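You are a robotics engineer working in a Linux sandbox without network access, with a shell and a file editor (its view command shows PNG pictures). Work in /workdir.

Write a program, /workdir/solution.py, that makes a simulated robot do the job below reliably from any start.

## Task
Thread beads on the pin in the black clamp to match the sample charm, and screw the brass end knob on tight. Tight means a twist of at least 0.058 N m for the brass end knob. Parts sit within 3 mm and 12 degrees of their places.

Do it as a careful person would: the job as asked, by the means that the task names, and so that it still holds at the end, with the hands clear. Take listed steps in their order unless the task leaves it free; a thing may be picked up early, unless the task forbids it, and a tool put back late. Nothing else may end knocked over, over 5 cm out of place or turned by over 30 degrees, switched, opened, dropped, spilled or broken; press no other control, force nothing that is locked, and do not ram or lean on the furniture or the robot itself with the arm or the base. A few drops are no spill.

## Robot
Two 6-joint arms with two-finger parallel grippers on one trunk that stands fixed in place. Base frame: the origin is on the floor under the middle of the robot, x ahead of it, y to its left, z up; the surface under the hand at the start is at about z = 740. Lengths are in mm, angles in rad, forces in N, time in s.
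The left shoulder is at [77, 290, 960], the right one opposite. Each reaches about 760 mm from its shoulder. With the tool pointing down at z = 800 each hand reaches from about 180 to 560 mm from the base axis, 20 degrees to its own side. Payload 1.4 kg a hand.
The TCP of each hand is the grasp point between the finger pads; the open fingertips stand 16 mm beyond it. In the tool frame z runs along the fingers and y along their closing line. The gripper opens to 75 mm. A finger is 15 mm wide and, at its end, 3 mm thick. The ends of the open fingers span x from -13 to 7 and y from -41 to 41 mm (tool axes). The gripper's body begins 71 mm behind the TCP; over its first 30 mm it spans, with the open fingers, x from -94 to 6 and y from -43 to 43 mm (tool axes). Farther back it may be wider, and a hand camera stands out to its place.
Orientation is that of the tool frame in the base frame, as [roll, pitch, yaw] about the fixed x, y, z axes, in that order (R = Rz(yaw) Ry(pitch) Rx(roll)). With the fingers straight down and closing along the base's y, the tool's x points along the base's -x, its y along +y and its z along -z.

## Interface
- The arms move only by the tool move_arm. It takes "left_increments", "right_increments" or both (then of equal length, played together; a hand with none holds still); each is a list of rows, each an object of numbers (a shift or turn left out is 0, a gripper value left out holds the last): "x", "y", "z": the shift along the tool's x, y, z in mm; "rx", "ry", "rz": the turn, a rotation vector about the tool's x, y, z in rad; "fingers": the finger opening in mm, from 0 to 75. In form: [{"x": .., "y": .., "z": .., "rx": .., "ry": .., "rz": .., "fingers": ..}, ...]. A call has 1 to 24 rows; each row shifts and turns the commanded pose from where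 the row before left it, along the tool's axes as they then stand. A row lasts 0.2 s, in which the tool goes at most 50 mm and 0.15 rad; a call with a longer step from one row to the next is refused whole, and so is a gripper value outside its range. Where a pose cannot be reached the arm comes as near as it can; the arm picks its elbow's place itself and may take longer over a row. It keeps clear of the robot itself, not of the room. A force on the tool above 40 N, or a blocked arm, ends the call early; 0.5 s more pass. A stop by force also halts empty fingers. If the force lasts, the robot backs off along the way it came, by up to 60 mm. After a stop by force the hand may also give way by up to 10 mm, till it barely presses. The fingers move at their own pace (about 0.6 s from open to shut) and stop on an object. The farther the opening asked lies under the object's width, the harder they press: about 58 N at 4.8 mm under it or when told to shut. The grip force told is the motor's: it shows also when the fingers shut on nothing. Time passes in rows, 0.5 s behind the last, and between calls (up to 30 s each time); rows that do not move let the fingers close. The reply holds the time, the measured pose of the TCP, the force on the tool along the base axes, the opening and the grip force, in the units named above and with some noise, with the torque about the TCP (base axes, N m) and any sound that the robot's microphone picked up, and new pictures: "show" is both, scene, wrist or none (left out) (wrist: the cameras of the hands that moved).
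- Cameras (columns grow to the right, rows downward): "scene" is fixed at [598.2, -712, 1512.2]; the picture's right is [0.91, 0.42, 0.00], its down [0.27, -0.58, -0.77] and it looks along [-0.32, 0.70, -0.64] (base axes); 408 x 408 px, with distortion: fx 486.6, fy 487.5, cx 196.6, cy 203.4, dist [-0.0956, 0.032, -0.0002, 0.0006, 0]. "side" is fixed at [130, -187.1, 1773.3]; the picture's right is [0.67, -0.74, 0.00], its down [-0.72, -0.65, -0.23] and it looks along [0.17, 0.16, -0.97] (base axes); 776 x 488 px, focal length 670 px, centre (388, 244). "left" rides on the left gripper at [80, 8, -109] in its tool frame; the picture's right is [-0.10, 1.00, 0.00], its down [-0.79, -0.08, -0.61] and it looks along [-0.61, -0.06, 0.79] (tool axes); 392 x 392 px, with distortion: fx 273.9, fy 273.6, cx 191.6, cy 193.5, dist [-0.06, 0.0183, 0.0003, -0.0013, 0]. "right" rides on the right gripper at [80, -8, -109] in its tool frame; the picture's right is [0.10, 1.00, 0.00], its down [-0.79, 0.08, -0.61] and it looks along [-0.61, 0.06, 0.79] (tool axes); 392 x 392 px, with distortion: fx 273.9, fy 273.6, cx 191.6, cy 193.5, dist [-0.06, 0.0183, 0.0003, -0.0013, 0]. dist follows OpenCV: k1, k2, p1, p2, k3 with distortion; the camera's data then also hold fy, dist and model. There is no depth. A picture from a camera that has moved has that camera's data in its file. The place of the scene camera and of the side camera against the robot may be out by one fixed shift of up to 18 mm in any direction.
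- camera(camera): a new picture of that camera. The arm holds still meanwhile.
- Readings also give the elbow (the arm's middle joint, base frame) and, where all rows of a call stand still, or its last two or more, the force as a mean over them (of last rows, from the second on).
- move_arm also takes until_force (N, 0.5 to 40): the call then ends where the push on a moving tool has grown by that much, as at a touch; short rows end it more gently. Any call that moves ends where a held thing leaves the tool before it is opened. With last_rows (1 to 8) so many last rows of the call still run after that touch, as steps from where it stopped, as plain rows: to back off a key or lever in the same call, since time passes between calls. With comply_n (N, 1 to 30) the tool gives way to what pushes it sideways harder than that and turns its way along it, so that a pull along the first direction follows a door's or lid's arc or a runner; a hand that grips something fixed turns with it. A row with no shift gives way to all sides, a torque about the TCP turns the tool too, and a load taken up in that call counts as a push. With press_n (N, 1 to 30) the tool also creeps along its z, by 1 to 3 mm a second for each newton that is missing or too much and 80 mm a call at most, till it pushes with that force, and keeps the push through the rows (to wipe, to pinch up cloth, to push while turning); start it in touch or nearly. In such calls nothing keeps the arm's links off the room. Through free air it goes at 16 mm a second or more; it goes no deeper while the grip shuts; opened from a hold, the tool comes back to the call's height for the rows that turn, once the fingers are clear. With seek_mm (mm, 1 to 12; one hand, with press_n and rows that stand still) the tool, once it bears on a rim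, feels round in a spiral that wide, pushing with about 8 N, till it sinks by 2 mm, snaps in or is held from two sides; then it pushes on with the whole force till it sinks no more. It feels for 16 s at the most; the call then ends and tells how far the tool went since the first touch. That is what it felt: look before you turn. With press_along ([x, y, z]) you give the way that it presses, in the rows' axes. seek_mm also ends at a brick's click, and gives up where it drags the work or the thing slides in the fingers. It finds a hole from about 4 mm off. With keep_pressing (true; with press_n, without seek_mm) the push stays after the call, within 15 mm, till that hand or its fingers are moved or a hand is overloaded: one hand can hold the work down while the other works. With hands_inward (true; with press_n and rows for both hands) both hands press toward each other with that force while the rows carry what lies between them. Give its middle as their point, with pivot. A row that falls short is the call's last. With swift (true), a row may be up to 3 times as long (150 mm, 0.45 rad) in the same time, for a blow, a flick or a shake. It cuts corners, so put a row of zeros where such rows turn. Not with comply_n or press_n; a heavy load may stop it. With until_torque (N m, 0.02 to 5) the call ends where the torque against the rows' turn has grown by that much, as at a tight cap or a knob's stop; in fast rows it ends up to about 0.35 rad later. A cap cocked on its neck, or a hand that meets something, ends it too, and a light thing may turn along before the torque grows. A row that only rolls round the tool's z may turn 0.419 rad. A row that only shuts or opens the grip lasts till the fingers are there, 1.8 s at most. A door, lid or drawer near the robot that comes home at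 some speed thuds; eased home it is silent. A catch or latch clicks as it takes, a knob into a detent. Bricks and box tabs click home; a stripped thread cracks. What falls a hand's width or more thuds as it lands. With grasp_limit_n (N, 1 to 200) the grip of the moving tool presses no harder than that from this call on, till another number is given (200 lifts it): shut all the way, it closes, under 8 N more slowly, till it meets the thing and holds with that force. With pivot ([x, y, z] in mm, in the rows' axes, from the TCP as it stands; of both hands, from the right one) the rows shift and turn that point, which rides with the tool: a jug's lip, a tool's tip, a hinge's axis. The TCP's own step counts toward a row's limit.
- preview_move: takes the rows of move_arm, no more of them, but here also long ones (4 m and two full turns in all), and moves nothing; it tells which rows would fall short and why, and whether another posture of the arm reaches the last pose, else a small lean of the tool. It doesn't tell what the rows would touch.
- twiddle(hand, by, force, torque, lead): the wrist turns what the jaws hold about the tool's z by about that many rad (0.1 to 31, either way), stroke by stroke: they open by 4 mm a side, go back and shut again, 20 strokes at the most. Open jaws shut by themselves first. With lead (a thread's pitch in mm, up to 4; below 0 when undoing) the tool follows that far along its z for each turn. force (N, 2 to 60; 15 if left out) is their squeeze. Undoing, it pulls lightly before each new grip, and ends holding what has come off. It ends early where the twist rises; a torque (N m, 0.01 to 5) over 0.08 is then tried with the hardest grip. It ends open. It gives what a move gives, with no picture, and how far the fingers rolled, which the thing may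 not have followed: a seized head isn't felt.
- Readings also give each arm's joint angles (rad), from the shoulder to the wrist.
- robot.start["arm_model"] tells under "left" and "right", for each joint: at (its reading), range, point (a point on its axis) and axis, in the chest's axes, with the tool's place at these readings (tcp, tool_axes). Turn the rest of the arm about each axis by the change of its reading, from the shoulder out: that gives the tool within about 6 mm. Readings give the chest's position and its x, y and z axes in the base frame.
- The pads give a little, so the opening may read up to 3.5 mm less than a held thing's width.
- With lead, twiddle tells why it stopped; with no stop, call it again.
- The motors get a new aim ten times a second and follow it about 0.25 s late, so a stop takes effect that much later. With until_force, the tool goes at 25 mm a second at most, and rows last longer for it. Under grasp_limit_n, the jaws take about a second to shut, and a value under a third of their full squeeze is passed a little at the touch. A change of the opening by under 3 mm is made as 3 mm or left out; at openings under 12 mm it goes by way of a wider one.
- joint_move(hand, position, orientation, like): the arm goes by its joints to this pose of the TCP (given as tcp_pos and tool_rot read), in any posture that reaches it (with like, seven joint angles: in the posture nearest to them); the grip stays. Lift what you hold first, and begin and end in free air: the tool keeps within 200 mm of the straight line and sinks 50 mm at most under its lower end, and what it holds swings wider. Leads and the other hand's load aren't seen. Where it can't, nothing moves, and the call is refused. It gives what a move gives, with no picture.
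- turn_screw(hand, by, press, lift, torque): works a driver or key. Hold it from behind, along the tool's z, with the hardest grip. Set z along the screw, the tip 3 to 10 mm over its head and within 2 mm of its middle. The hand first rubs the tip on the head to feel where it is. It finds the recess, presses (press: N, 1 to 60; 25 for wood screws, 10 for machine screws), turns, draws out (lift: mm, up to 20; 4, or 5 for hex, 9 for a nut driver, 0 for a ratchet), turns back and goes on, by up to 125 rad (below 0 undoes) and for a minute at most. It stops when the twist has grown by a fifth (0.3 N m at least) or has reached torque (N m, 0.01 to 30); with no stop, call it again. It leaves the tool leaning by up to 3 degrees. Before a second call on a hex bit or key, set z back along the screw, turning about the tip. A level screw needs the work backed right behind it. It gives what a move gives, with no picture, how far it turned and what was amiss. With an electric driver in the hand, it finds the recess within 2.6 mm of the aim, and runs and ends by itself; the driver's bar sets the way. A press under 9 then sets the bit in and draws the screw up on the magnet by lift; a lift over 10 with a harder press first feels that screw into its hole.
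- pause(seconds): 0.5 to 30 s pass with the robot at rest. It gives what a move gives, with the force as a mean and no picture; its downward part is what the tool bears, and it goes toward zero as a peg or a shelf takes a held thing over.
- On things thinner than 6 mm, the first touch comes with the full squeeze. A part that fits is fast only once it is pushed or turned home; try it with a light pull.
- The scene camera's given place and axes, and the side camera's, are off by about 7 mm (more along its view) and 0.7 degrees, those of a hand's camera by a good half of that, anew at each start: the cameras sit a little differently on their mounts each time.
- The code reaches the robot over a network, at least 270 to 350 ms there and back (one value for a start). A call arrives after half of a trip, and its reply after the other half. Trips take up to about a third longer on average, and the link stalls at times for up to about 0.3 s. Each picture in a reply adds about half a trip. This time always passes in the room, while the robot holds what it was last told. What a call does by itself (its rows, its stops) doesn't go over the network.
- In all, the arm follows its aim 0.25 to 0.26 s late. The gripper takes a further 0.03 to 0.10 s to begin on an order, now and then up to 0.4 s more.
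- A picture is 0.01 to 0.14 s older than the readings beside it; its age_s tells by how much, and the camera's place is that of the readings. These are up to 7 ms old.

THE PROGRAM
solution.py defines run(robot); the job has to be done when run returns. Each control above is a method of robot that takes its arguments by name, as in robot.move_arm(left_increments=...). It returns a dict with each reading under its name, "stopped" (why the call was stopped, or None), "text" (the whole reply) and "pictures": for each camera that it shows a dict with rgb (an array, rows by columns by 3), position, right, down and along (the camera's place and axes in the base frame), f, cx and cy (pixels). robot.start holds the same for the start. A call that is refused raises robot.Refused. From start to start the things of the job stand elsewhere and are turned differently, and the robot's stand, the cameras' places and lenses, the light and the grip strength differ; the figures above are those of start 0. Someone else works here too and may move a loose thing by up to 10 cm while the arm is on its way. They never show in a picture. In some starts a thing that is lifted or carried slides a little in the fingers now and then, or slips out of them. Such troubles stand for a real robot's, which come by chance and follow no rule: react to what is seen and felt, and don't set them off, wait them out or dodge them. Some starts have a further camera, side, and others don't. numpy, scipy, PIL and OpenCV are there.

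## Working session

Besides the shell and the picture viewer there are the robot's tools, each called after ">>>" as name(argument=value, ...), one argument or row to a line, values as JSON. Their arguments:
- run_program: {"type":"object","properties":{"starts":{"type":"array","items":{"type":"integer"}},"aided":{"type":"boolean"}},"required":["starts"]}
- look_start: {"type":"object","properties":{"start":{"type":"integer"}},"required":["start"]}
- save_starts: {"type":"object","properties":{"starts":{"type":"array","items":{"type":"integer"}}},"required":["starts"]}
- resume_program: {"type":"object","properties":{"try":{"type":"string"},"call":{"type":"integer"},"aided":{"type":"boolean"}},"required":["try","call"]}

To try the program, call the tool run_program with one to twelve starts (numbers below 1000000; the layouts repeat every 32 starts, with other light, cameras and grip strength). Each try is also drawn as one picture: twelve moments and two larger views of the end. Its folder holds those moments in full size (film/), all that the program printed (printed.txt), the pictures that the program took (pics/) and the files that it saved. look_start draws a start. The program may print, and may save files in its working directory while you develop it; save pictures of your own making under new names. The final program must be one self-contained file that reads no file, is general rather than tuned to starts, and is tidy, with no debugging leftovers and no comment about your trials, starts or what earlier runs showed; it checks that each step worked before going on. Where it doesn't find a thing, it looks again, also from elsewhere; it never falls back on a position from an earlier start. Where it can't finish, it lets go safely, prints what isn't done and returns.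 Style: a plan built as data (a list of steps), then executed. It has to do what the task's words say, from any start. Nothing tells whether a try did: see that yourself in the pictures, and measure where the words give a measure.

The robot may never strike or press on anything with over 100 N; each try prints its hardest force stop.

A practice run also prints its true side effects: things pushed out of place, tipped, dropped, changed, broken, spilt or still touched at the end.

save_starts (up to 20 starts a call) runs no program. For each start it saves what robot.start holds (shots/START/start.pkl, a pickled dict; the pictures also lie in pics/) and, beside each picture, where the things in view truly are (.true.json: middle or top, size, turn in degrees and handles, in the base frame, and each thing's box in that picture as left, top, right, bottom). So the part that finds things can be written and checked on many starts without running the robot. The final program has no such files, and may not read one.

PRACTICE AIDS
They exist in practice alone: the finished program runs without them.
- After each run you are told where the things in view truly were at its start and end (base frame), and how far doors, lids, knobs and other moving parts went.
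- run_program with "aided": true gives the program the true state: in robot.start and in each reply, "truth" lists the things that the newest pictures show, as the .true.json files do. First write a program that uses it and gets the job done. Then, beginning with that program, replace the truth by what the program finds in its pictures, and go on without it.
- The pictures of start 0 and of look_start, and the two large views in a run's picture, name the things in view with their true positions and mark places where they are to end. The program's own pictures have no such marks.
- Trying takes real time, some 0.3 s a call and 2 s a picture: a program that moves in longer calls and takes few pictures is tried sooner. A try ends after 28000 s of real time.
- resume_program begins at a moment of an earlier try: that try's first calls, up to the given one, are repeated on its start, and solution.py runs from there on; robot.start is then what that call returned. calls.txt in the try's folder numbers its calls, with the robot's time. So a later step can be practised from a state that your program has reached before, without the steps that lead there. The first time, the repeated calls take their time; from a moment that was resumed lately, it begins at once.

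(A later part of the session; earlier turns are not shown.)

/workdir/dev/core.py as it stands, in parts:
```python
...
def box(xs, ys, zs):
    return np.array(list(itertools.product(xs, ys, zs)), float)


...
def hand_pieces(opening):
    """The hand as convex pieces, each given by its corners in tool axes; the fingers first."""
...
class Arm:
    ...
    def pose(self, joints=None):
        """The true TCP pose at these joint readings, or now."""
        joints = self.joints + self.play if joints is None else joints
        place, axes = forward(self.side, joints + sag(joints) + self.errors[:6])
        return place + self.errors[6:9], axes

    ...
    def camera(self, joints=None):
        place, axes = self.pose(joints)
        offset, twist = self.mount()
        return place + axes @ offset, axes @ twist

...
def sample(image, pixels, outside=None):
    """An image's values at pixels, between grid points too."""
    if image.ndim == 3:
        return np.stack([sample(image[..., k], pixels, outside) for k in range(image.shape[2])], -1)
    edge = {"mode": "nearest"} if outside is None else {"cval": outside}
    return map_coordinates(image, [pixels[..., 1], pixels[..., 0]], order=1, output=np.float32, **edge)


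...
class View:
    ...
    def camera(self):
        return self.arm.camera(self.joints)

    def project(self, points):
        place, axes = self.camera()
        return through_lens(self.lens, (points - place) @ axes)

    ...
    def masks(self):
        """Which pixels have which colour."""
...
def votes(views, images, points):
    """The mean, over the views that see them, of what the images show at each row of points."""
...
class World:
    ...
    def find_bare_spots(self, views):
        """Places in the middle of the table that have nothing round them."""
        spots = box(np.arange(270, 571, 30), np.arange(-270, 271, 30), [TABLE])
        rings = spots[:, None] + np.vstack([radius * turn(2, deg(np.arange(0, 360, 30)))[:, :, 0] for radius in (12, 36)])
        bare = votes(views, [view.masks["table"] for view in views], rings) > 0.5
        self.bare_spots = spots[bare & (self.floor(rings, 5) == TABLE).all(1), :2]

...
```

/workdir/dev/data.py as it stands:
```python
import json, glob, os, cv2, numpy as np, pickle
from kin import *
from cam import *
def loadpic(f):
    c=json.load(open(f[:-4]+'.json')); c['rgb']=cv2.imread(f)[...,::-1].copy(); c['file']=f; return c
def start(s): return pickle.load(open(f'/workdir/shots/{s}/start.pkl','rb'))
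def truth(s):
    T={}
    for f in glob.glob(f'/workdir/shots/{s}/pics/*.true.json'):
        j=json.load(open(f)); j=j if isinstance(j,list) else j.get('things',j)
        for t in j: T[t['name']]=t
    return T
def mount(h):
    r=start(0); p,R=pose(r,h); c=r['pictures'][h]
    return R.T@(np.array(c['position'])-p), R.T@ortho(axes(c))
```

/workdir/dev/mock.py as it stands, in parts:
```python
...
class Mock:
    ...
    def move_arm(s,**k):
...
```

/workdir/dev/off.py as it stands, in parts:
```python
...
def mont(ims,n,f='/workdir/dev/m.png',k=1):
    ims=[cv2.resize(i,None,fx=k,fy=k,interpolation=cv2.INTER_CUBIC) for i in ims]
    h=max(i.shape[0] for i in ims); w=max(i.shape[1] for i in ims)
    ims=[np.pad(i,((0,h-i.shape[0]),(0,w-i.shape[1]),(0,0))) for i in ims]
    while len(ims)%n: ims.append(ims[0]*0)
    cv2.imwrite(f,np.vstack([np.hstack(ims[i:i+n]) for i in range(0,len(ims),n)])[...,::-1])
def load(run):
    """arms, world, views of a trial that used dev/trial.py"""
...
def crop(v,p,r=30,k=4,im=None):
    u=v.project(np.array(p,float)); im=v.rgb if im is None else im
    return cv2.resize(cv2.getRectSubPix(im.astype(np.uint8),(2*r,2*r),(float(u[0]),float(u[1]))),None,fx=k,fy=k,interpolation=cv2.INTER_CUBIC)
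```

```bash
cd /workdir; awk '/== thread red/{f=1} f{print; n++} /SOUND/{exit}' runs/024_start82/say.txt | grep -v '^  pin' | cut -c1-150 | tr -s ' ' | head -90
```

```text
== thread red round t=171 pic=40
== inspect red t=171 pic=40
identify right red round [432.45 -1.95 752.28] tilt 0 fault 0.07 [0.89 0.17 0.51]
== pick red round right [50. 28.] open 35 cost 0.3 t=188 pic=43 [432.45 -1.95 752.28] ('red round bead', [432.0, -3.0, 749.0], 39.0, 0)
 sight [-16.45 0.85 -1.36] fill 0.40 fault 0.10
 sight [0.3 1.03 0.19] fill 0.80 fault 0.08
 sight [-0.92 -0.68 -0.22] fill 0.81 fault 0.08
 touch 1.7 [-0.89 1.76 -0.34] [-3.91, -3.13, 7.5]
 sight [-1.95 -1.28 -0.94] fill 0.81 fault 0.10
 sight [ 0.4 -0.18 0.23] fill 0.81 fault 0.14
 at False [-1.83 -0.82 -0.58]
 sight [-0.79 0.22 0.07] fill 0.83 fault 0.17
 at False [-4.55 -0.97 -1.73]
 sight [-0.27 0.05 0.13] fill 0.83 fault 0.13
 at False [-4.84 -1.51 -2.34]
 sight [-0.85 -0.02 -0.04] fill 0.81 fault 0.11
 at False [-3.45 -1.72 -2.66]
 width 19.0 15.4
 hold [ 6.33 0. 11.13] [ 0.02 0.44 -0.02] fault 0.09 0.09
== set_on_pin t=300 pic=52
 hold [ 6.36 0.44 11.11] [0.09 0.14 0.05] fault 0.05 0.05
 measure far -3.66 high 0.09 score 0.66 tip [516.89 -75.07 897.18] miss [ 3.76 -0.3 23.34]
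 hold [ 6.44 0.58 11.15] [0.04 0.01 0.02] fault 0.06 0.06
 measure far 1.00 high -0.32 score 0.66 tip [517.42 -76.58 897.5 ] miss [-1.29 -2.29 9.07]
 hold [ 6.48 0.59 11.18] [-0.01 -0.01 -0.01] fault 0.05 0.05
 measure far -0.82 high -0.12 score 0.60 tip [517.3 -75.55 897.63] miss [0.32 0.06 9.33]
 DOWN -1.3 [-4.35, -1.89, 2.51]
 hold [ 6.47 0.58 11.17] [-0.01 0.02 -0.01] fault 0.05 0.05
 measure far -4.69 high 0.11 score 0.15 tip [518.9 -74.92 896.91] miss [ 5.2 -1.13 23.94]
 hold [ 6.46 0.61 11.16] [ 0.03 -0. 0.02] fault 0.05 0.05
 measure far 1.31 high 0.16 score 0.22 tip [519.59 -76.88 896.75] miss [ 0.67 -2.46 10.64]
 hold [ 6.49 0.61 11.18] [-0.01 -0.01 -0.01] fault 0.05 0.05
 measure far -1.18 high -0.01 score 0.21 tip [518.82 -75.07 896.75] miss [ 2.44 0.78 10.85]
 hold [ 6.48 0.59 11.17] [ 0.01 -0.01 0.01] fault 0.06 0.06
 measure far 1.29 high -0.04 score 0.21 tip [519.05 -76.68 896.79] miss [ 0.09 -1.54 10.33]
 hold [ 6.49 0.59 11.18] [ 0. 0.02 -0. ] fault 0.05 0.05
 measure far -0.53 high 0.07 score 0.21 tip [518.84 -75.94 896.72] miss [ 1.85 -0.26 10.33]
 DOWN -2.4 [-2.49, -1.57, 3.06]
 hold [ 6.49 0.61 11.18] [-0. 0.02 -0. ] fault 0.05 0.05
 measure far -2.11 high 0.26 score 0.68 tip [517.24 -76.18 898.47] miss [ 3.15 -0.74 17.86]
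 hold [ 6.49 0.63 11.18] [0.01 0. 0.01] fault 0.05 0.05
 measure far 1.60 high -0.19 score 0.63 tip [517.85 -78.5 898.66] miss [-3.57 -2.29 9.6 ]
 hold [ 6.5 0.63 11.18] [-0. -0.02 0. ] fault 0.06 0.06
 measure far -0.50 high -0.03 score 0.62 tip [518.18 -78.11 898.7 ] miss [-1.53 -0.93 9.65]
 hold [ 6.5 0.61 11.18] [ 0. 0.02 -0. ] fault 0.04 0.04
 measure far -1.76 high -0.43 score 0.55 tip [518.65 -76.31 899.13] miss [-0.23 -0.04 9.41]
 hold [ 6.5 0.63 11.18] [-0.01 -0. -0.01] fault 0.05 0.05
 measure far 1.85 high 0.82 score 0.61 tip [518.12 -78.17 898.31] miss [-3.83 -1.53 9.51]
 hold [ 6.49 0.63 11.18] [ 0.03 -0.03 0.02] fault 0.05 0.05
 measure far 0.10 high 0.42 score 0.59 tip [518.43 -78.51 897.89] miss [-2.67 -0.93 10.1 ]
 DOWN -1.0 [-3.19, -1.37, 3.06]
 hold [ 6.52 0.6 11.2 ] [-0.08 0.01 -0.05] fault 0.05 0.05
 measure far -4.23 high -0.86 score 0.59 tip [518.71 -75.4 898. ] miss [ 3.83 -2.47 20.11]
 hold [ 6.44 0.61 11.14] [0.02 0.01 0.01] fault 0.06 0.06
 measure far 0.20 high -0.24 score 0.63 tip [519.49 -76.11 898.24] miss [-0.65 -1.91 11.04]
 hold [ 6.45 0.62 11.15] [ 0.01 -0. 0.01] fault 0.06 0.06
 measure far 0.07 high 0.50 score 0.60 tip [519.24 -76.05 897.74] miss [-0.87 -0.36 10.5 ]
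 hold [ 6.46 0.62 11.16] [-0. 0.03 -0. ] fault 0.05 0.05
 measure far 1.24 high -0.24 score 0.64 tip [518.55 -77.08 897.98] miss [-1.95 -0.61 9.91]
 hold [ 6.46 0.64 11.16] [ 0.04 -0.04 0.03] fault 0.05 0.05
 measure far -0.54 high 0.05 score 0.62 tip [518.71 -76.55 897.94] miss [-0.23 -0.38 9.97]
 DOWN -0.8 [-6.16, -3.42, 2.83]
 hold [ 6.5 0.6 11.19] [-0.06 0.04 -0.04] fault 0.05 0.05
 measure far -1.42 high 0.04 score 0.59 tip [517.73 -77.65 898.57] miss [ 2.52 -1.55 20.65]
 hold [ 6.44 0.64 11.14] [ 0.01 -0.03 0.01] fault 0.05 0.05
 measure far -1.14 high -0.08 score 0.60 tip [518.32 -76.67 898.65] miss [0.89 0.82 8.69]
 hold [ 6.45 0.61 11.15] [ 0.05 -0.01 0.03] fault 0.05 0.05
 measure far -0.34 high 0.04 score 0.60 tip [518.15 -76.21 898.61] miss [-0.34 1.25 8.91]
 hold [ 6.5 0.59 11.18] [-0.01 0.02 -0.01] fault 0.06 0.06
 measure far -0.72 high -0.07 score 0.62 tip [518.99 -75.83 898.68] miss [0.35 0.73 9.16]
 hold [ 6.49 0.61 11.18] [-0.01 -0. -0. ] fault 0.06 0.06
 measure far 1.06 high 0.26 score 0.61 tip [518.07 -76.55 898.42] miss [-1.11 1.38 9.95]
 hold [ 6.48 0.61 11.17] [0.03 0.01 0.02] fault 0.04 0.04
 measure far -0.67 high -0.10 score 0.58 tip [517.94 -75.73 898.53] miss [0.22 1.9 9.92]
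 DOWN 0.3 [-5.37, -3.12, 2.66]
 hold [ 6.51 0.62 11.19] [-0.04 0.05 -0.03] fault 0.05 0.05
 measure far -3.70 high -1.14 score 0.55 tip [518.26 -75.29 898.92] miss [ 4.05 -1.8 18.42]
 hold [ 6.48 0.67 11.17] [ 0.02 -0.02 0.02] fault 0.05 0.05
 measure far 0.13 high -0.76 score 0.63 tip [518.38 -75.51 899.68] miss [-0.27 -2.94 9.47]
 hold [ 6.5 0.65 11.18] [-0. -0.03 0. ] fault 0.06 0.06
 measure far -0.31 high 0.21 score 0.61 tip [518.03 -74.96 899.47] miss [-0.1 -1.98 9.69]
 DOWN 1.5 [-6.32, -2.5, 3.11]
TROUBLE thread the red round bead the pin does not go into the hole
== recover t=614 pic=108
== put_down t=621 pic=108
 berth [360. 90.] [52.43 24. ] tilt 10
 hold [ 6.5 0.61 11.18] [-0.02 -0.1 -0.01] fault 0.06 0.06
== thread red round t=656 pic=109
 threaded? [np.float32(1.0), np.float32(1.0)] [array([0. , 0. , 0. , 0.43, 0.11], dtype=float32), array([0. , 0. , 0. , 0.54, 0.09], dtype=float
== inspect red t=664 pic=111
```

```bash
cd /workdir; awk '/== thread red/{f=1} f{print; n++} /TROUBLE/{exit}' runs/024_start48/say.txt | grep -v '^  pin' | cut -c1-190 | tr -s ' ' | head -60
```

```text
== thread red round t=138 pic=37
== inspect red t=138 pic=37
identify right red round [ 625.13 -123.37 748.27] tilt 66 fault 0.17 [0.43 1.12 1.25]
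identify right red round [ 626.61 -122.41 746.63] tilt 72 fault 0.16 [1.55 0.98 0.81 1.67 0.56 1.55 1.21]
== pick red round right [329.76 40. ] open 35 cost 0.7 t=174 pic=44 [ 626.61 -122.41 746.63] ('red round bead', [626.0, -125.0, 750.0], 24.0, 74)
 sight [ 1.14 -0.81 0.4 ] fill 0.71 fault 0.12
 sight [-1.74 1.38 -0.59] fill 0.70 fault 0.10
 sight [-0.45 0.25 -0.16] fill 0.65 fault 0.15
 touch -0.1 [-2.05 -1.71 -2.2 ] [-6.84, -2.7, 4.8]
 sight [-1.04 -0.59 -0.51] fill 0.40 fault 0.15
 sight [0.35 0.38 1.66] fill 0.47 fault 0.21
 at True [-0.35 0.22 1.18]
 width 19.7 17.4
 hold [1.68 0. 8.36] [-0.38 0.09 -0.26] fault 0.11 0.12
== put_down t=217 pic=50
 berth [300. -90.] [ 71.19 -24. ] tilt 36
 hold [1.3 0.09 8.1 ] [0.14 0.12 0.08] fault 0.11 0.10
== inspect red t=241 pic=51
identify right red round [300.66 -85.73 751.51] tilt 38 fault 0.11 [0.92 0.33 0.49]
identify right red round [300.48 -86.05 751.32] tilt 39 fault 0.11 [1.27 0.35 0.41 2.75 0.41 1. 0.44]
== pick red round right [348.53 4. ] open 35 cost 0.5 t=271 pic=58 [300.48 -86.05 751.32] ('red round bead', [302.0, -89.0, 750.0], -174.0, 43)
 sight [0.69 0.63 0.06] fill 0.77 fault 0.12
 sight [-0.73 0.26 -0.06] fill 0.74 fault 0.14
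 sight [-0.45 0.46 -0.04] fill 0.74 fault 0.16
 touch -0.7 [-1.14 -1.48 -3.92] [-2.36, -3.08, 9.21]
 sight [-0.53 -0.81 -0.08] fill 0.74 fault 0.13
 sight [ 0.18 -0.05 0.58] fill 0.78 fault 0.15
 at True [-0.42 -0.22 0.76]
 width 19.7 20.3
 hold [ 1.93 -0. 8.71] [-0.3 0.04 -0.2 ] fault 0.19 0.19
== put_down t=315 pic=64
 berth [ 300. -150.] [ 62.01 -28. ] tilt 9
 hold [1.64 0.04 8.51] [-0.01 0.1 -0.02] fault 0.13 0.14
SOUND heard: thud
SOUND heard: thud
== inspect red t=340 pic=65
== inspect red t=352 pic=68
identify left red cube [437.84 265.15 753.89] tilt 0 fault 0.27 [0.58 0.34 0.64]
== inspect red t=500 pic=108
identify left red cube [437.91 265.26 753.64] tilt 0 fault 0.24 [0.67 0.48 0.65]
TROUBLE thread the red round bead no red round part is to be found
```

```bash
cd /workdir/dev; cat > t92.py <<'EOF'
from off import *
import sys
run,t0,t1=sys.argv[1],float(sys.argv[2]),float(sys.argv[3])
A,W,V,L=load(run); by={a.name:a for a in A}
held=np.array([float(x) for x in sys.argv[4].split(',')]) if len(sys.argv)>4 else np.zeros(3)
for s in L['sent']:
    if t0<=s['t']<=t1:
        a=by[s['arm']]; p,ax=a.pose(s['after']); c=a.pose(s['command'])[0]
        low=p[2]+(np.vstack(C.hand_pieces(20)[:2])@ax[2]).min(); body=p[2]+(np.vstack(C.hand_pieces(20)[2:])@ax[2]).min()
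        print('%.1f'%s['t'],s['arm'][0],s['rows'],(p+ax@held).round(1),'cmd',(c-p).round(1),'pitch %.0f roll %.0f'%(np.degrees(np.arcsin(-ax[2,0])),np.degrees(np.arcsin(ax[2,1]))),'low %.1f body %.1f'%(low,body),s['force'])
EOF
timeout 100 python t92.py 024_start48 318 345 1.64,0,8.5; grep -n -E ' (33[0-9]|32[5-9])\.[0-9]' ../runs/024_start48/calls.txt | cut -c1-160 | head -20; echo; timeout 100 python t92.py 024_start82 630 660 6.5,0.6,11.2;  timeout 100 python t92.py 024_start82 200 300 6.33,0,11.13 | awk 'NR%3==1' | head -24
```

```text
320.6 r 14 [ 300.7 -148.   784.7] cmd [ 1.  -2.  -0.9] pitch -28 roll -0 low 774.5 body 791.1 [-3.26, -3.57, 1.06]
323.4 r 7 [ 300.6 -149.9  758.2] cmd [ 0.6 -0.  -7.5] pitch -28 roll 0 low 747.9 body 763.9 [-1.92, -1.62, 1.97]
325.0 r 4 [ 302.7 -147.9  755.1] cmd [ 0.5 -0.4 -7. ] pitch -27 roll -0 low 744.9 body 762.3 [-1.89, -1.7, 1.97]
326.8 r 5 [ 299.6 -150.6  750.5] cmd [-4.1 -3.8 -7.3] pitch -28 roll 0 low 740.2 body 755.4 [-1.33, -0.97, 2.94]
328.4 r 4 [ 297.2 -152.6  750.2] cmd [ -5.   -4.6 -11.6] pitch -29 roll 0 low 739.9 body 753.4 [-1.11, -0.72, 5.57]
329.9 r 3 [ 295.6 -154.5  750.1] cmd [ -5.7  -4.7 -11.5] pitch -30 roll 1 low 739.7 body 751.4 [-1.05, -0.29, 6.0]
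331.3 r 3 [ 292.8 -157.5  750.2] cmd [ -4.6  -3.7 -11.5] pitch -31 roll 1 low 739.6 body 748.7 [-0.95, -0.55, 5.65]
332.7 r 3 [ 289.8 -161.2  750.3] cmd [ -4.4  -3.  -11.4] pitch -33 roll 1 low 739.6 body 745.6 [-1.16, -0.95, 5.73]
335.2 r 2 [ 290.2 -161.4  751.6] cmd [ 0.1  0.2 -0.3] pitch -33 roll 1 low 740.9 body 747.0 None
337.4 r 7 [ 288.5 -163.8  786.5] cmd [2.4 4.3 9.1] pitch -34 roll 1 low 775.7 body 780.0 [0.48, 0.26, -2.39]
339.9 r 2 [ 288.1 -163.8  786. ] cmd [ 0.1 -0.1  0.1] pitch -34 roll 2 low 775.2 body 779.3 None
178:178 325.0 s move_arm
179:179 326.8 s move_arm
180:180 328.4 s move_arm
181:181 329.9 s move_arm
182:182 331.3 s move_arm
183:183 332.7 s move_arm
184:184 333.8 s joint_move
185:185 335.2 s move_arm
186:186 337.4 s move_arm
187:187 338.4 s joint_move
188:188 339.9 s move_arm

630.6 r 11 [356.6  90.6 785.2] cmd [ -1.3  -5.1 -13.1] pitch 24 roll -0 low 780.6 body 822.7 [-0.11, -0.08, 1.56]
633.3 r 6 [357.2  89.9 758.5] cmd [ -0.8  -6.2 -14.2] pitch 24 roll 0 low 753.9 body 795.9 [-0.3, 0.72, 1.93]
635.0 r 4 [362.3  92.8 757.4] cmd [  1.3  -3.8 -10.8] pitch 25 roll 0 low 752.8 body 794.5 [-1.56, -1.35, 1.63]
636.7 r 4 [363.1  90.7 755. ] cmd [ -1.4  -5.7 -13. ] pitch 25 roll 0 low 750.4 body 792.2 [-1.81, -1.03, 1.99]
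638.5 r 4 [361.5  90.2 751.8] cmd [ -3.5  -6.3 -16.4] pitch 24 roll 0 low 747.3 body 789.1 [-2.48, -3.5, 4.95]
640.2 r 4 [361.   90.9 751.6] cmd [ -5.5  -8.5 -22. ] pitch 24 roll 0 low 747.1 body 788.9 [-1.57, -2.39, 5.4]
642.8 r 2 [361.6  90.9 752.6] cmd [-0.1  0.  -0.2] pitch 25 roll 0 low 748.1 body 789.9 None
644.9 r 6 [359.2  88.6 775.8] cmd [ 4.3  8.  19.5] pitch 24 roll 0 low 771.2 body 813.3 [-0.28, -0.53, -2.86]
647.6 r 2 [359.   88.  775.1] cmd [-0.1  0.1  0.1] pitch 24 roll 0 low 770.5 body 812.7 None
649.3 r 4 [357.4  86.7 776.9] cmd [ 2.8  7.1 18.4] pitch 23 roll 0 low 772.2 body 814.6 [-0.24, -0.57, -2.2]
655.6 r 24 [ 277.4 -381.4 1019.6] cmd [-5.3  4.5  0.4] pitch 5 roll -0 low 1014.7 body 1060.4 [3.16, -0.73, 1.68]
202.3 r 5 [414.4  -2.1 757.5] cmd [ -2.1  -3.8 -11.2] pitch 28 roll 0 low 752.9 body 793.3 [-0.84, -0.41, 2.01]
208.2 r 4 [411.8  -4.  747.5] cmd [ -7.1  -6.1 -19.4] pitch 27 roll 0 low 742.8 body 783.6 [-3.91, -3.13, 7.5]
213.9 r 4 [413.1  -3.5 748.9] cmd [-5.2 -6.  -2.3] pitch 28 roll -1 low 744.1 body 784.6 [-0.21, 0.61, 0.65]
219.0 r 4 [413.5  -3.6 749.1] cmd [-6.3 -6.6 -2.7] pitch 28 roll -2 low 744.1 body 784.6 [0.21, 0.74, 0.67]
224.1 r 4 [413.9  -3.6 749.4] cmd [-6.4 -6.6 -2.7] pitch 28 roll -2 low 744.3 body 784.6 [0.46, 0.37, 0.42]
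229.3 r 4 [413.4  -4.4 749.1] cmd [-7.2 -5.3 -2.5] pitch 27 roll -2 low 744.1 body 784.5 [-0.14, -0.49, 0.38]
235.2 r 4 [413.6  -4.1 749.3] cmd [-5.1 -6.1 -2.2] pitch 27 roll -3 low 744.1 body 784.4 [-1.42, 0.11, 0.24]
240.3 r 4 [413.7  -3.9 749.8] cmd [-5.6 -6.7 -2.9] pitch 27 roll -3 low 744.4 body 784.6 [-0.3, 0.55, 0.51]
245.5 r 4 [414.3  -3.6 750.1] cmd [-5.8 -7.  -2.7] pitch 27 roll -4 low 744.5 body 784.4 [-0.56, 0.39, 0.65]
250.7 r 4 [415.7  -2.5 750.6] cmd [-6.8 -7.9 -3.3] pitch 27 roll -6 low 744.6 body 784.2 [-0.1, 1.15, 0.91]
256.6 r 4 [416.2  -0.5 751.4] cmd [-7.4 -9.6 -3.9] pitch 27 roll -8 low 745.0 body 784.2 [-0.4, 0.95, 1.98]
261.8 r 4 [416.1  -1.4 751.2] cmd [ -6.6 -10.6  -3.6] pitch 26 roll -8 low 744.7 body 783.8 [0.01, 1.05, 0.54]
266.9 r 4 [415.9  -1.6 751.5] cmd [ -4.1 -13.4  -3.6] pitch 26 roll -8 low 745.0 body 784.2 [-0.24, 0.99, 0.92]
272.1 r 4 [416.3  -3.  751.5] cmd [ -4.3 -12.2  -3.4] pitch 25 roll -9 low 744.9 body 784.2 [0.23, 0.91, 0.63]
277.8 r 4 [415.9  -1.9 751.4] cmd [-7.  -9.3 -3.3] pitch 25 roll -9 low 744.7 body 783.9 [-0.18, 0.66, 2.52]
282.9 r 4 [416.   -2.1 751.7] cmd [ -5.5 -11.7  -3.3] pitch 25 roll -10 low 744.9 body 784.0 [-0.48, -0.22, 0.47]
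288.1 r 4 [415.5  -1.6 751.9] cmd [ -6.  -10.8  -3.4] pitch 24 roll -10 low 745.0 body 784.1 [-0.63, -0.1, 0.94]
293.3 r 4 [415.6  -3.7 752. ] cmd [ -3.5 -11.7  -3.1] pitch 23 roll -10 low 745.1 body 784.5 [-1.56, -0.49, 0.84]
```

```bash
cd /workdir; awk '/== put_down/{f=1} f{print; n++} n>14{exit}' runs/024_start82/say.txt | cut -c1-150 | tr -s ' '; cd dev; cat > t93.py <<'EOF'
from off import *
import sys
run,name=sys.argv[1:3]; A,W,V,L=load(run); ims=[]
for i in map(int,sys.argv[3:]):
    v=V[i]; t=v.meta['truth'].get(name)
    print(i,v.tag,v.arm.name,t and (t['centre'],t['yaw'],t['tilt']))
    ims.append(crop(v,t['centre'],r=48,k=3) if t else cv2.resize(v.rgb.astype(np.uint8),(288,288)))
mont(ims,5)
EOF
timeout 100 python t93.py 024_start82 'red round bead' 41 43 44 46 50 51 52 53 108 111
```

```text
== put_down t=621 pic=108
 berth [360. 90.] [52.43 24. ] tilt 10
 hold [ 6.5 0.61 11.18] [-0.02 -0.1 -0.01] fault 0.06 0.06
== thread red round t=656 pic=109
 threaded? [np.float32(1.0), np.float32(1.0)] [array([0. , 0. , 0. , 0.43, 0.11], dtype=float32), array([0. , 0. , 0. , 0.54, 0.09], dtype=float
== inspect red t=664 pic=111
identify left red round [361.98 88.12 749.71] tilt 72 fault 0.15 [0.43 0.26 0.2 ]
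identify left red round [361.99 88.04 749.5 ] tilt 73 fault 0.14 [0.42 0.26 0.06 0.95 0.31 0.52 0.68]
== pick red round left [318.53 44. ] open 35 cost 0.3 t=695 pic=118 [361.99 88.04 749.5 ] ('red round bead', [362.0, 85.0, 750.0], 14.0, 74)
 sight [-0.06 -0.63 0.12] fill 0.66 fault 0.12
 sight [ 0.09 -0.03 0.03] fill 0.63 fault 0.09
 sight [ 0.05 -0.21 0.08] fill 0.61 fault 0.11
 touch 0.9 [-2.02 1.27 -1.37] [-5.24, 4.86, 13.23]
 sight [-0.27 1.31 -1.13] fill 0.54 fault 0.10
 sight [ 0.48 0.54 -0.2 ] fill 0.51 fault 0.10
41 inspect red right ([432.0, -3.0, 749.0], 39.0, 0)
43 pick right ([414.0, -6.0, 750.0], 113.0, 106)
44 pick right ([414.0, -6.0, 750.0], 113.0, 106)
46 pick right ([414.0, -6.0, 750.0], 113.0, 106)
50 pick right ([414.0, -6.0, 750.0], 113.0, 106)
51 pick right ([408.0, -4.0, 779.0], 37.0, 88)
52 set_on_pin    right ([514.0, -82.0, 931.0], 74.0, 100)
53 set_on_pin    left ([514.0, -82.0, 930.0], 74.0, 100)
108 put_down  right ([356.0, 88.0, 783.0], 45.0, 89)
111 inspect red left ([362.0, 85.0, 750.0], 14.0, 74)
```

View /workdir/dev/m.png

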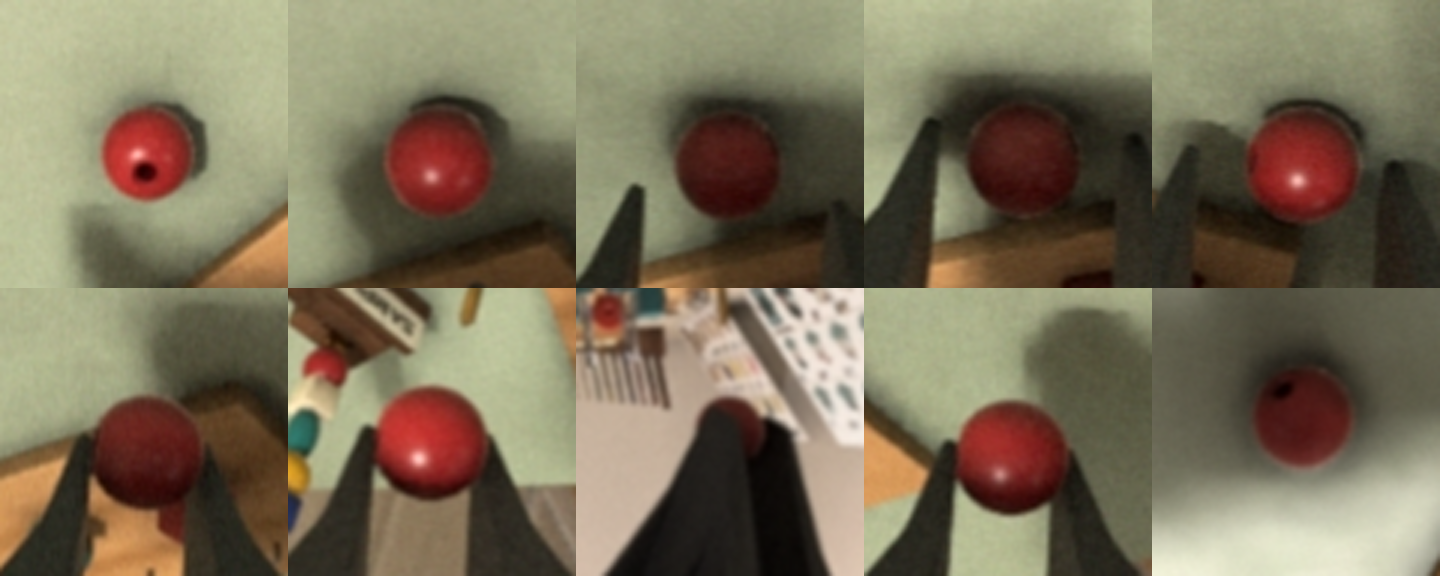

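```bash
cd /workdir; cp solution.py /tmp/solution_full.py; cat > solution.py <<'EOF'
def show(r,tag):
    t=[(x['centre'],x['tilt']) for x in r.get('truth',[]) if x['name']=='red round bead']
    print(tag,r['t'],r.get('right_width'),r.get('right_grasp_force'),r.get('right_tcp_pos'),t,[l for l in r['text'].split('\n') if 'heard' in l])
def run(robot):
    show(robot.start,'start')
    show(robot.camera(camera='right'),'cam')
    show(robot.move_arm(right_increments=[{},{'fingers':34}],show='wrist'),'open')
    for i in range(3): show(robot.camera(camera='right'),'cam')
EOF
awk '/== pick red round left/{f=1} f{print; n++} /SOUND/{exit}' runs/024_start82/say.txt | grep -v -E '^  pin|^ measure|^ sight' | cut -c1-170 | tr -s ' ' | head -40
```

```text
== pick red round left [318.53 44. ] open 35 cost 0.3 t=695 pic=118 [361.99 88.04 749.5 ] ('red round bead', [362.0, 85.0, 750.0], 14.0, 74)
 touch 0.9 [-2.02 1.27 -1.37] [-5.24, 4.86, 13.23]
 at True [0.11 0.35 0.57]
 width 19.0 16.5
 hold [1.71 0. 9.16] [ 0.08 -0.26 0.04] fault 0.16 0.16
== put_down t=732 pic=124
 berth [300. 180.] [ 33.43 -28. ] tilt 2
 hold [ 1.79 -0.26 9.2 ] [ 0.22 -0.01 0.14] fault 0.09 0.08
SOUND heard: thud
```

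>>> resume_program(
  try="024_start48",
  call=184,
  aided=true,
)

```text
start 48: the program crashed; ended at 334 s after 1 calls; force stops 0; side effects: bead red round is still touched; picture: runs/025_start48/film.png
truly, at the start (base frame, mm): red round bead middle [626.0, -125.0, 750.0], turned 24.0 degrees; cream cube bead middle [383.0, 281.0, 748.0], turned -10.0 degrees; teal barrel bead middle [420.0, -117.0, 751.0], turned -110.0 degrees; yellow round bead middle [361.0, 43.0, 749.0], turned -49.0 degrees; blue cube bead middle [589.0, 207.0, 748.0], turned 64.0 degrees; cream round bead middle [578.0, -29.0, 757.0], turned 72.0 degrees; brass end knob middle [431.0, 102.0, 748.0], turned -16.0 degrees; red cube bead middle [437.0, 261.0, 756.0], turned -90.0 degrees; charm pin middle [515.0, 120.0, 826.0], turned -90.0 degrees; teal round bead middle [485.0, 261.0, 757.0], turned -90.0 degrees; pale bead board middle [485.0, 285.0, 747.0], turned -90.0 degrees; short bearing block middle [545.0, -432.0, 766.0], turned -90.0 degrees; short bearing block middle [545.0, -477.0, 766.0], turned -90.0 degrees; tall bearing block middle [545.0, -522.0, 771.0], turned -90.0 degrees; bearing cap middle [545.0, -387.0, 754.0], turned -90.0 degrees; tall bearing block middle [545.0, -567.0, 771.0], turned -90.0 degrees
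truly, at the end (base frame, mm): red round bead middle [293.0, -163.0, 751.0], turned -92.0 degrees; cream cube bead middle [383.0, 281.0, 748.0], turned -10.0 degrees; teal barrel bead middle [420.0, -117.0, 751.0], turned -110.0 degrees; yellow round bead middle [361.0, 43.0, 749.0], turned -49.0 degrees; blue cube bead middle [589.0, 207.0, 748.0], turned 64.0 degrees; cream round bead middle [578.0, -29.0, 757.0], turned 72.0 degrees; brass end knob middle [431.0, 102.0, 748.0], turned -16.0 degrees; dark bead board middle [545.0, -5.0, 747.0], turned -100.0 degrees; blue barrel bead middle [549.0, 19.0, 759.0], turned -100.0 degrees; bearing cap middle [545.0, -342.0, 754.0], turned -90.0 degrees; bearing cap middle [545.0, -387.0, 754.0], turned -90.0 degrees; red cube bead middle [437.0, 261.0, 756.0], turned -90.0 degrees; charm pin middle [515.0, 120.0, 826.0], turned -90.0 degrees; teal round bead middle [485.0, 261.0, 757.0], turned -90.0 degrees; pale bead board middle [485.0, 285.0, 747.0], turned -90.0 degrees; short bearing block middle [545.0, -432.0, 766.0], turned -90.0 degrees
start 333.8 19.0 16.3 [289.5, -151.1, 754.1] [([293.0, -163.0, 751.0], 19)] []
Traceback (most recent call last):
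  File "solution.py", line 6, in run
    show(robot.camera(camera='right'),'cam')
    ~~~~^^^^^^^^^^^^^^^^^^^^^^^^^^^^^^^^^^^^
  File "solution.py", line 3, in show
    print(tag,r['t'],r.get('right_width'),r.get('right_grasp_force'),r.get('right_tcp_pos'),t,[l for l in r['text'].split('\n') if 'heard' in l])
              ~^^^^^
KeyError: 't'
```

```bash
cd /workdir; cat > solution.py <<'EOF'
def show(r,tag):
    t=[(x['centre'],x['tilt']) for x in r.get('truth',[]) if x['name']=='red round bead']
    print(tag,r.get('t'),r.get('right_width'),r.get('right_grasp_force'),r.get('right_tcp_pos'),t,[l for l in r['text'].split('\n') if 'heard' in l])
def run(robot):
    show(robot.start,'start')
    show(robot.move_arm(right_increments=[{},{'fingers':34}],show='both'),'open')
    for i in range(3): show(robot.camera(camera='right'),'cam')
    show(robot.move_arm(right_increments=[{}],show='both'),'wait')
EOF
cd dev; timeout 100 python t92.py 024_start82 738 765 1.8,0,9.2
```

```text
739.6 l 18 [301.3 180.1 784.5] cmd [ 0.6 -1.1 -0.6] pitch -28 roll -0 low 774.8 body 791.6 [-4.33, 0.24, 1.12]
742.5 l 7 [300.4 180.4 756.7] cmd [ 0.1 -0.1 -5.9] pitch -28 roll 0 low 747.0 body 763.2 [-1.64, -0.56, 1.48]
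744.2 l 4 [303.9 179.6 755. ] cmd [ 2.9  0.2 -2.1] pitch -27 roll -1 low 745.2 body 762.5 [-0.15, -0.13, 0.26]
746.3 l 6 [300.5 179.2 751.1] cmd [-6.2  1.9 -8. ] pitch -28 roll -0 low 741.5 body 757.8 [-0.98, 0.09, 4.35]
747.9 l 3 [295.4 177.9 751.1] cmd [ -4.8   2.8 -11.6] pitch -30 roll 0 low 741.3 body 754.2 [-1.47, 1.11, 6.19]
749.3 l 3 [290.3 175.8 751.4] cmd [ -4.6   3.5 -11.6] pitch -31 roll 1 low 741.3 body 750.4 [-1.32, 0.89, 6.69]
751.0 l 4 [284.7 173.6 751.4] cmd [ -4.3   3.7 -11.1] pitch -33 roll 1 low 741.2 body 746.1 [-1.82, 0.48, 6.17]
752.7 l 4 [277.4 173.  748.2] cmd [-2.5  2.1 -7.6] pitch -35 roll 2 low 737.7 body 738.2 [-1.94, 0.0, 4.3]
755.5 l 2 [276.3 173.3 749.5] cmd [ 1.2 -0.4 -1.2] pitch -36 roll 2 low 738.9 body 738.8 None
757.8 l 7 [276.  173.7 786.7] cmd [ 1.9 -0.8  8.1] pitch -35 roll 2 low 776.1 body 776.4 [1.5, -0.08, -1.91]
760.5 l 2 [275.8 173.6 786.7] cmd [ 0.1  0.  -0. ] pitch -36 roll 2 low 776.1 body 776.1 None
```

>>> resume_program(
  try="024_start48",
  call=184,
  aided=true,
)

```text
start 48: the program ran to its end; ended at 338 s after 5 calls; force stops 0; side effects: bead red round on the floor; picture: runs/026_start48/film.png
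truly, at the start (base frame, mm): red round bead middle [626.0, -125.0, 750.0], turned 24.0 degrees; cream cube bead middle [383.0, 281.0, 748.0], turned -10.0 degrees; teal barrel bead middle [420.0, -117.0, 751.0], turned -110.0 degrees; yellow round bead middle [361.0, 43.0, 749.0], turned -49.0 degrees; blue cube bead middle [589.0, 207.0, 748.0], turned 64.0 degrees; cream round bead middle [578.0, -29.0, 757.0], turned 72.0 degrees; brass end knob middle [431.0, 102.0, 748.0], turned -16.0 degrees; red cube bead middle [437.0, 261.0, 756.0], turned -90.0 degrees; charm pin middle [515.0, 120.0, 826.0], turned -90.0 degrees; teal round bead middle [485.0, 261.0, 757.0], turned -90.0 degrees; pale bead board middle [485.0, 285.0, 747.0], turned -90.0 degrees; short bearing block middle [545.0, -432.0, 766.0], turned -90.0 degrees; short bearing block middle [545.0, -477.0, 766.0], turned -90.0 degrees; tall bearing block middle [545.0, -522.0, 771.0], turned -90.0 degrees; bearing cap middle [545.0, -387.0, 754.0], turned -90.0 degrees; tall bearing block middle [545.0, -567.0, 771.0], turned -90.0 degrees
truly, at the end (base frame, mm): red round bead middle [-411.0, -453.0, 9.0], turned -44.0 degrees; cream cube bead middle [383.0, 281.0, 748.0], turned -10.0 degrees; teal barrel bead middle [420.0, -117.0, 751.0], turned -110.0 degrees; yellow round bead middle [361.0, 43.0, 749.0], turned -49.0 degrees; blue cube bead middle [589.0, 207.0, 748.0], turned 64.0 degrees; cream round bead middle [578.0, -29.0, 757.0], turned 72.0 degrees; brass end knob middle [431.0, 102.0, 748.0], turned -16.0 degrees; dark bead board middle [545.0, -5.0, 747.0], turned -100.0 degrees; blue barrel bead middle [549.0, 19.0, 759.0], turned -100.0 degrees; bearing cap middle [545.0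, -342.0, 754.0], turned -90.0 degrees; bearing cap middle [545.0, -387.0, 754.0], turned -90.0 degrees; red cube bead middle [437.0, 261.0, 756.0], turned -90.0 degrees; charm pin middle [515.0, 120.0, 826.0], turned -90.0 degrees; teal round bead middle [485.0, 261.0, 757.0], turned -90.0 degrees; pale bead board middle [485.0, 285.0, 747.0], turned -90.0 degrees; short bearing block middle [545.0, -432.0, 766.0], turned -90.0 degrees
start 333.8 19.0 16.3 [289.5, -151.1, 754.1] [([293.0, -163.0, 751.0], 19)] []
open 335.2 34.0 0.1 [289.4, -151.3, 754.4] [([128.0, -221.0, 69.0], 131)] ['heard: thud']
cam None None None None [] []
cam None None None None [([-413.0, -454.0, 12.0], 165)] []
cam None None None None [([-411.0, -453.0, 9.0], 180)] []
wait 337.9 34.0 0.0 [289.4, -151.3, 754.3] [([-411.0, -453.0, 9.0], 180)] []
```

```bash
cd /workdir; cat > solution.py <<'EOF'
def show(r,tag):
    t=[(x['centre'],x['tilt']) for x in r.get('truth',[]) if x['name']=='red round bead']
    print(tag,r.get('t'),r.get('right_width'),r.get('right_grasp_force'),r.get('right_tcp_pos'),t,[l for l in r['text'].split('\n') if 'heard' in l])
def run(robot):
    show(robot.start,'start')
    show(robot.move_arm(right_increments=[{}],show='both'),'wait')
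    show(robot.move_arm(right_increments=[{'fingers':0}],grasp_limit_n=3,show='wrist'),'ease')
    for w in (22,25,28,34):
        show(robot.move_arm(right_increments=[{'fingers':w}],show='wrist'),'open')
    show(robot.move_arm(right_increments=[{}],show='both'),'wait')
EOF
```

```text
(no output)
```

>>> resume_program(
  try="024_start48",
  call=184,
  aided=true,
)

```text
start 48: the program ran to its end; ended at 344 s after 7 calls; force stops 0; side effects: none; picture: runs/027_start48/film.png
truly, at the start (base frame, mm): red round bead middle [626.0, -125.0, 750.0], turned 24.0 degrees; cream cube bead middle [383.0, 281.0, 748.0], turned -10.0 degrees; teal barrel bead middle [420.0, -117.0, 751.0], turned -110.0 degrees; yellow round bead middle [361.0, 43.0, 749.0], turned -49.0 degrees; blue cube bead middle [589.0, 207.0, 748.0], turned 64.0 degrees; cream round bead middle [578.0, -29.0, 757.0], turned 72.0 degrees; brass end knob middle [431.0, 102.0, 748.0], turned -16.0 degrees; red cube bead middle [437.0, 261.0, 756.0], turned -90.0 degrees; charm pin middle [515.0, 120.0, 826.0], turned -90.0 degrees; teal round bead middle [485.0, 261.0, 757.0], turned -90.0 degrees; pale bead board middle [485.0, 285.0, 747.0], turned -90.0 degrees; short bearing block middle [545.0, -432.0, 766.0], turned -90.0 degrees; short bearing block middle [545.0, -477.0, 766.0], turned -90.0 degrees; tall bearing block middle [545.0, -522.0, 771.0], turned -90.0 degrees; bearing cap middle [545.0, -387.0, 754.0], turned -90.0 degrees; tall bearing block middle [545.0, -567.0, 771.0], turned -90.0 degrees
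truly, at the end (base frame, mm): red round bead middle [193.0, -91.0, 56.0], turned 151.0 degrees; cream cube bead middle [383.0, 281.0, 748.0], turned -10.0 degrees; teal barrel bead middle [420.0, -117.0, 751.0], turned -110.0 degrees; yellow round bead middle [361.0, 43.0, 749.0], turned -49.0 degrees; blue cube bead middle [589.0, 207.0, 748.0], turned 64.0 degrees; cream round bead middle [578.0, -29.0, 757.0], turned 72.0 degrees; brass end knob middle [431.0, 102.0, 748.0], turned -16.0 degrees; dark bead board middle [545.0, -5.0, 747.0], turned -100.0 degrees; blue barrel bead middle [549.0, 19.0, 759.0], turned -100.0 degrees; bearing cap middle [545.0, -342.0, 754.0], turned -90.0 degrees; bearing cap middle [545.0, -387.0, 754.0], turned -90.0 degrees; red cube bead middle [437.0, 261.0, 756.0], turned -90.0 degrees; charm pin middle [515.0, 120.0, 826.0], turned -90.0 degrees; teal round bead middle [485.0, 261.0, 757.0], turned -90.0 degrees; pale bead board middle [485.0, 285.0, 747.0], turned -90.0 degrees; short bearing block middle [545.0, -432.0, 766.0], turned -90.0 degrees
start 333.8 19.0 16.3 [289.5, -151.1, 754.1] [([293.0, -163.0, 751.0], 19)] []
wait 334.8 19.0 15.9 [289.6, -151.1, 754.2] [([293.0, -163.0, 751.0], 18)] []
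ease 336.6 19.4 6.7 [289.6, -151.1, 754.2] [([293.0, -163.0, 751.0], 18)] []
open 338.0 22.4 0.0 [289.4, -151.3, 754.4] [([192.0, -136.0, 67.0], 121)] ['heard: thud']
open 339.2 25.2 0.1 [289.4, -151.3, 754.4] [] ['heard: thud']
open 340.9 28.2 0.1 [289.4, -151.3, 754.3] [([193.0, -91.0, 56.0], 106)] []
open 342.3 34.3 0.1 [289.4, -151.3, 754.3] [([193.0, -91.0, 56.0], 106)] []
wait 343.4 34.3 0.0 [289.4, -151.3, 754.3] [([193.0, -91.0, 56.0], 106)] []
```

```bash
cd /workdir; cp /tmp/solution_full.py solution.py; cd dev; cat > t94.py <<'EOF'
from off import *
import sys
ims=[]
for run in sys.argv[1:]:
    A,W,V,L=load(run); views=[v for v in V if v.tag.startswith('survey')]
    xs,ys=np.arange(100,800,4.),np.arange(-450,450,4.)
    cells=C.box(xs,ys,[C.TABLE])[:,None]
    t=C.votes(views,[v.masks['table'] for v in views],cells).reshape(len(xs),len(ys))
    n=sum(C.sample(v.free,v.project(cells[:,0]),0) for v in views).reshape(len(xs),len(ys))
    im=np.dstack([t*255,t*255,np.clip(n*20,0,255)]).astype(np.uint8); im=cv2.resize(im,None,fx=2,fy=2)
    W.find_bare_spots(views)
    for x,y in W.bare_spots: cv2.circle(im,(int((y+450)/2),int((x-100)/2)),2,(255,0,0),-1)
    cv2.circle(im,(int((W.pin[1]+450)/2),int((W.pin[0]-100)/2)),5,(0,255,0),1)
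    ims.append(im[::-1,::-1].copy())
mont(ims,3)
EOF
timeout 500 python t94.py 024_start48 024_start82 024_start64 024_start47 023_start49 024_start53
```

```text
(no output)
```

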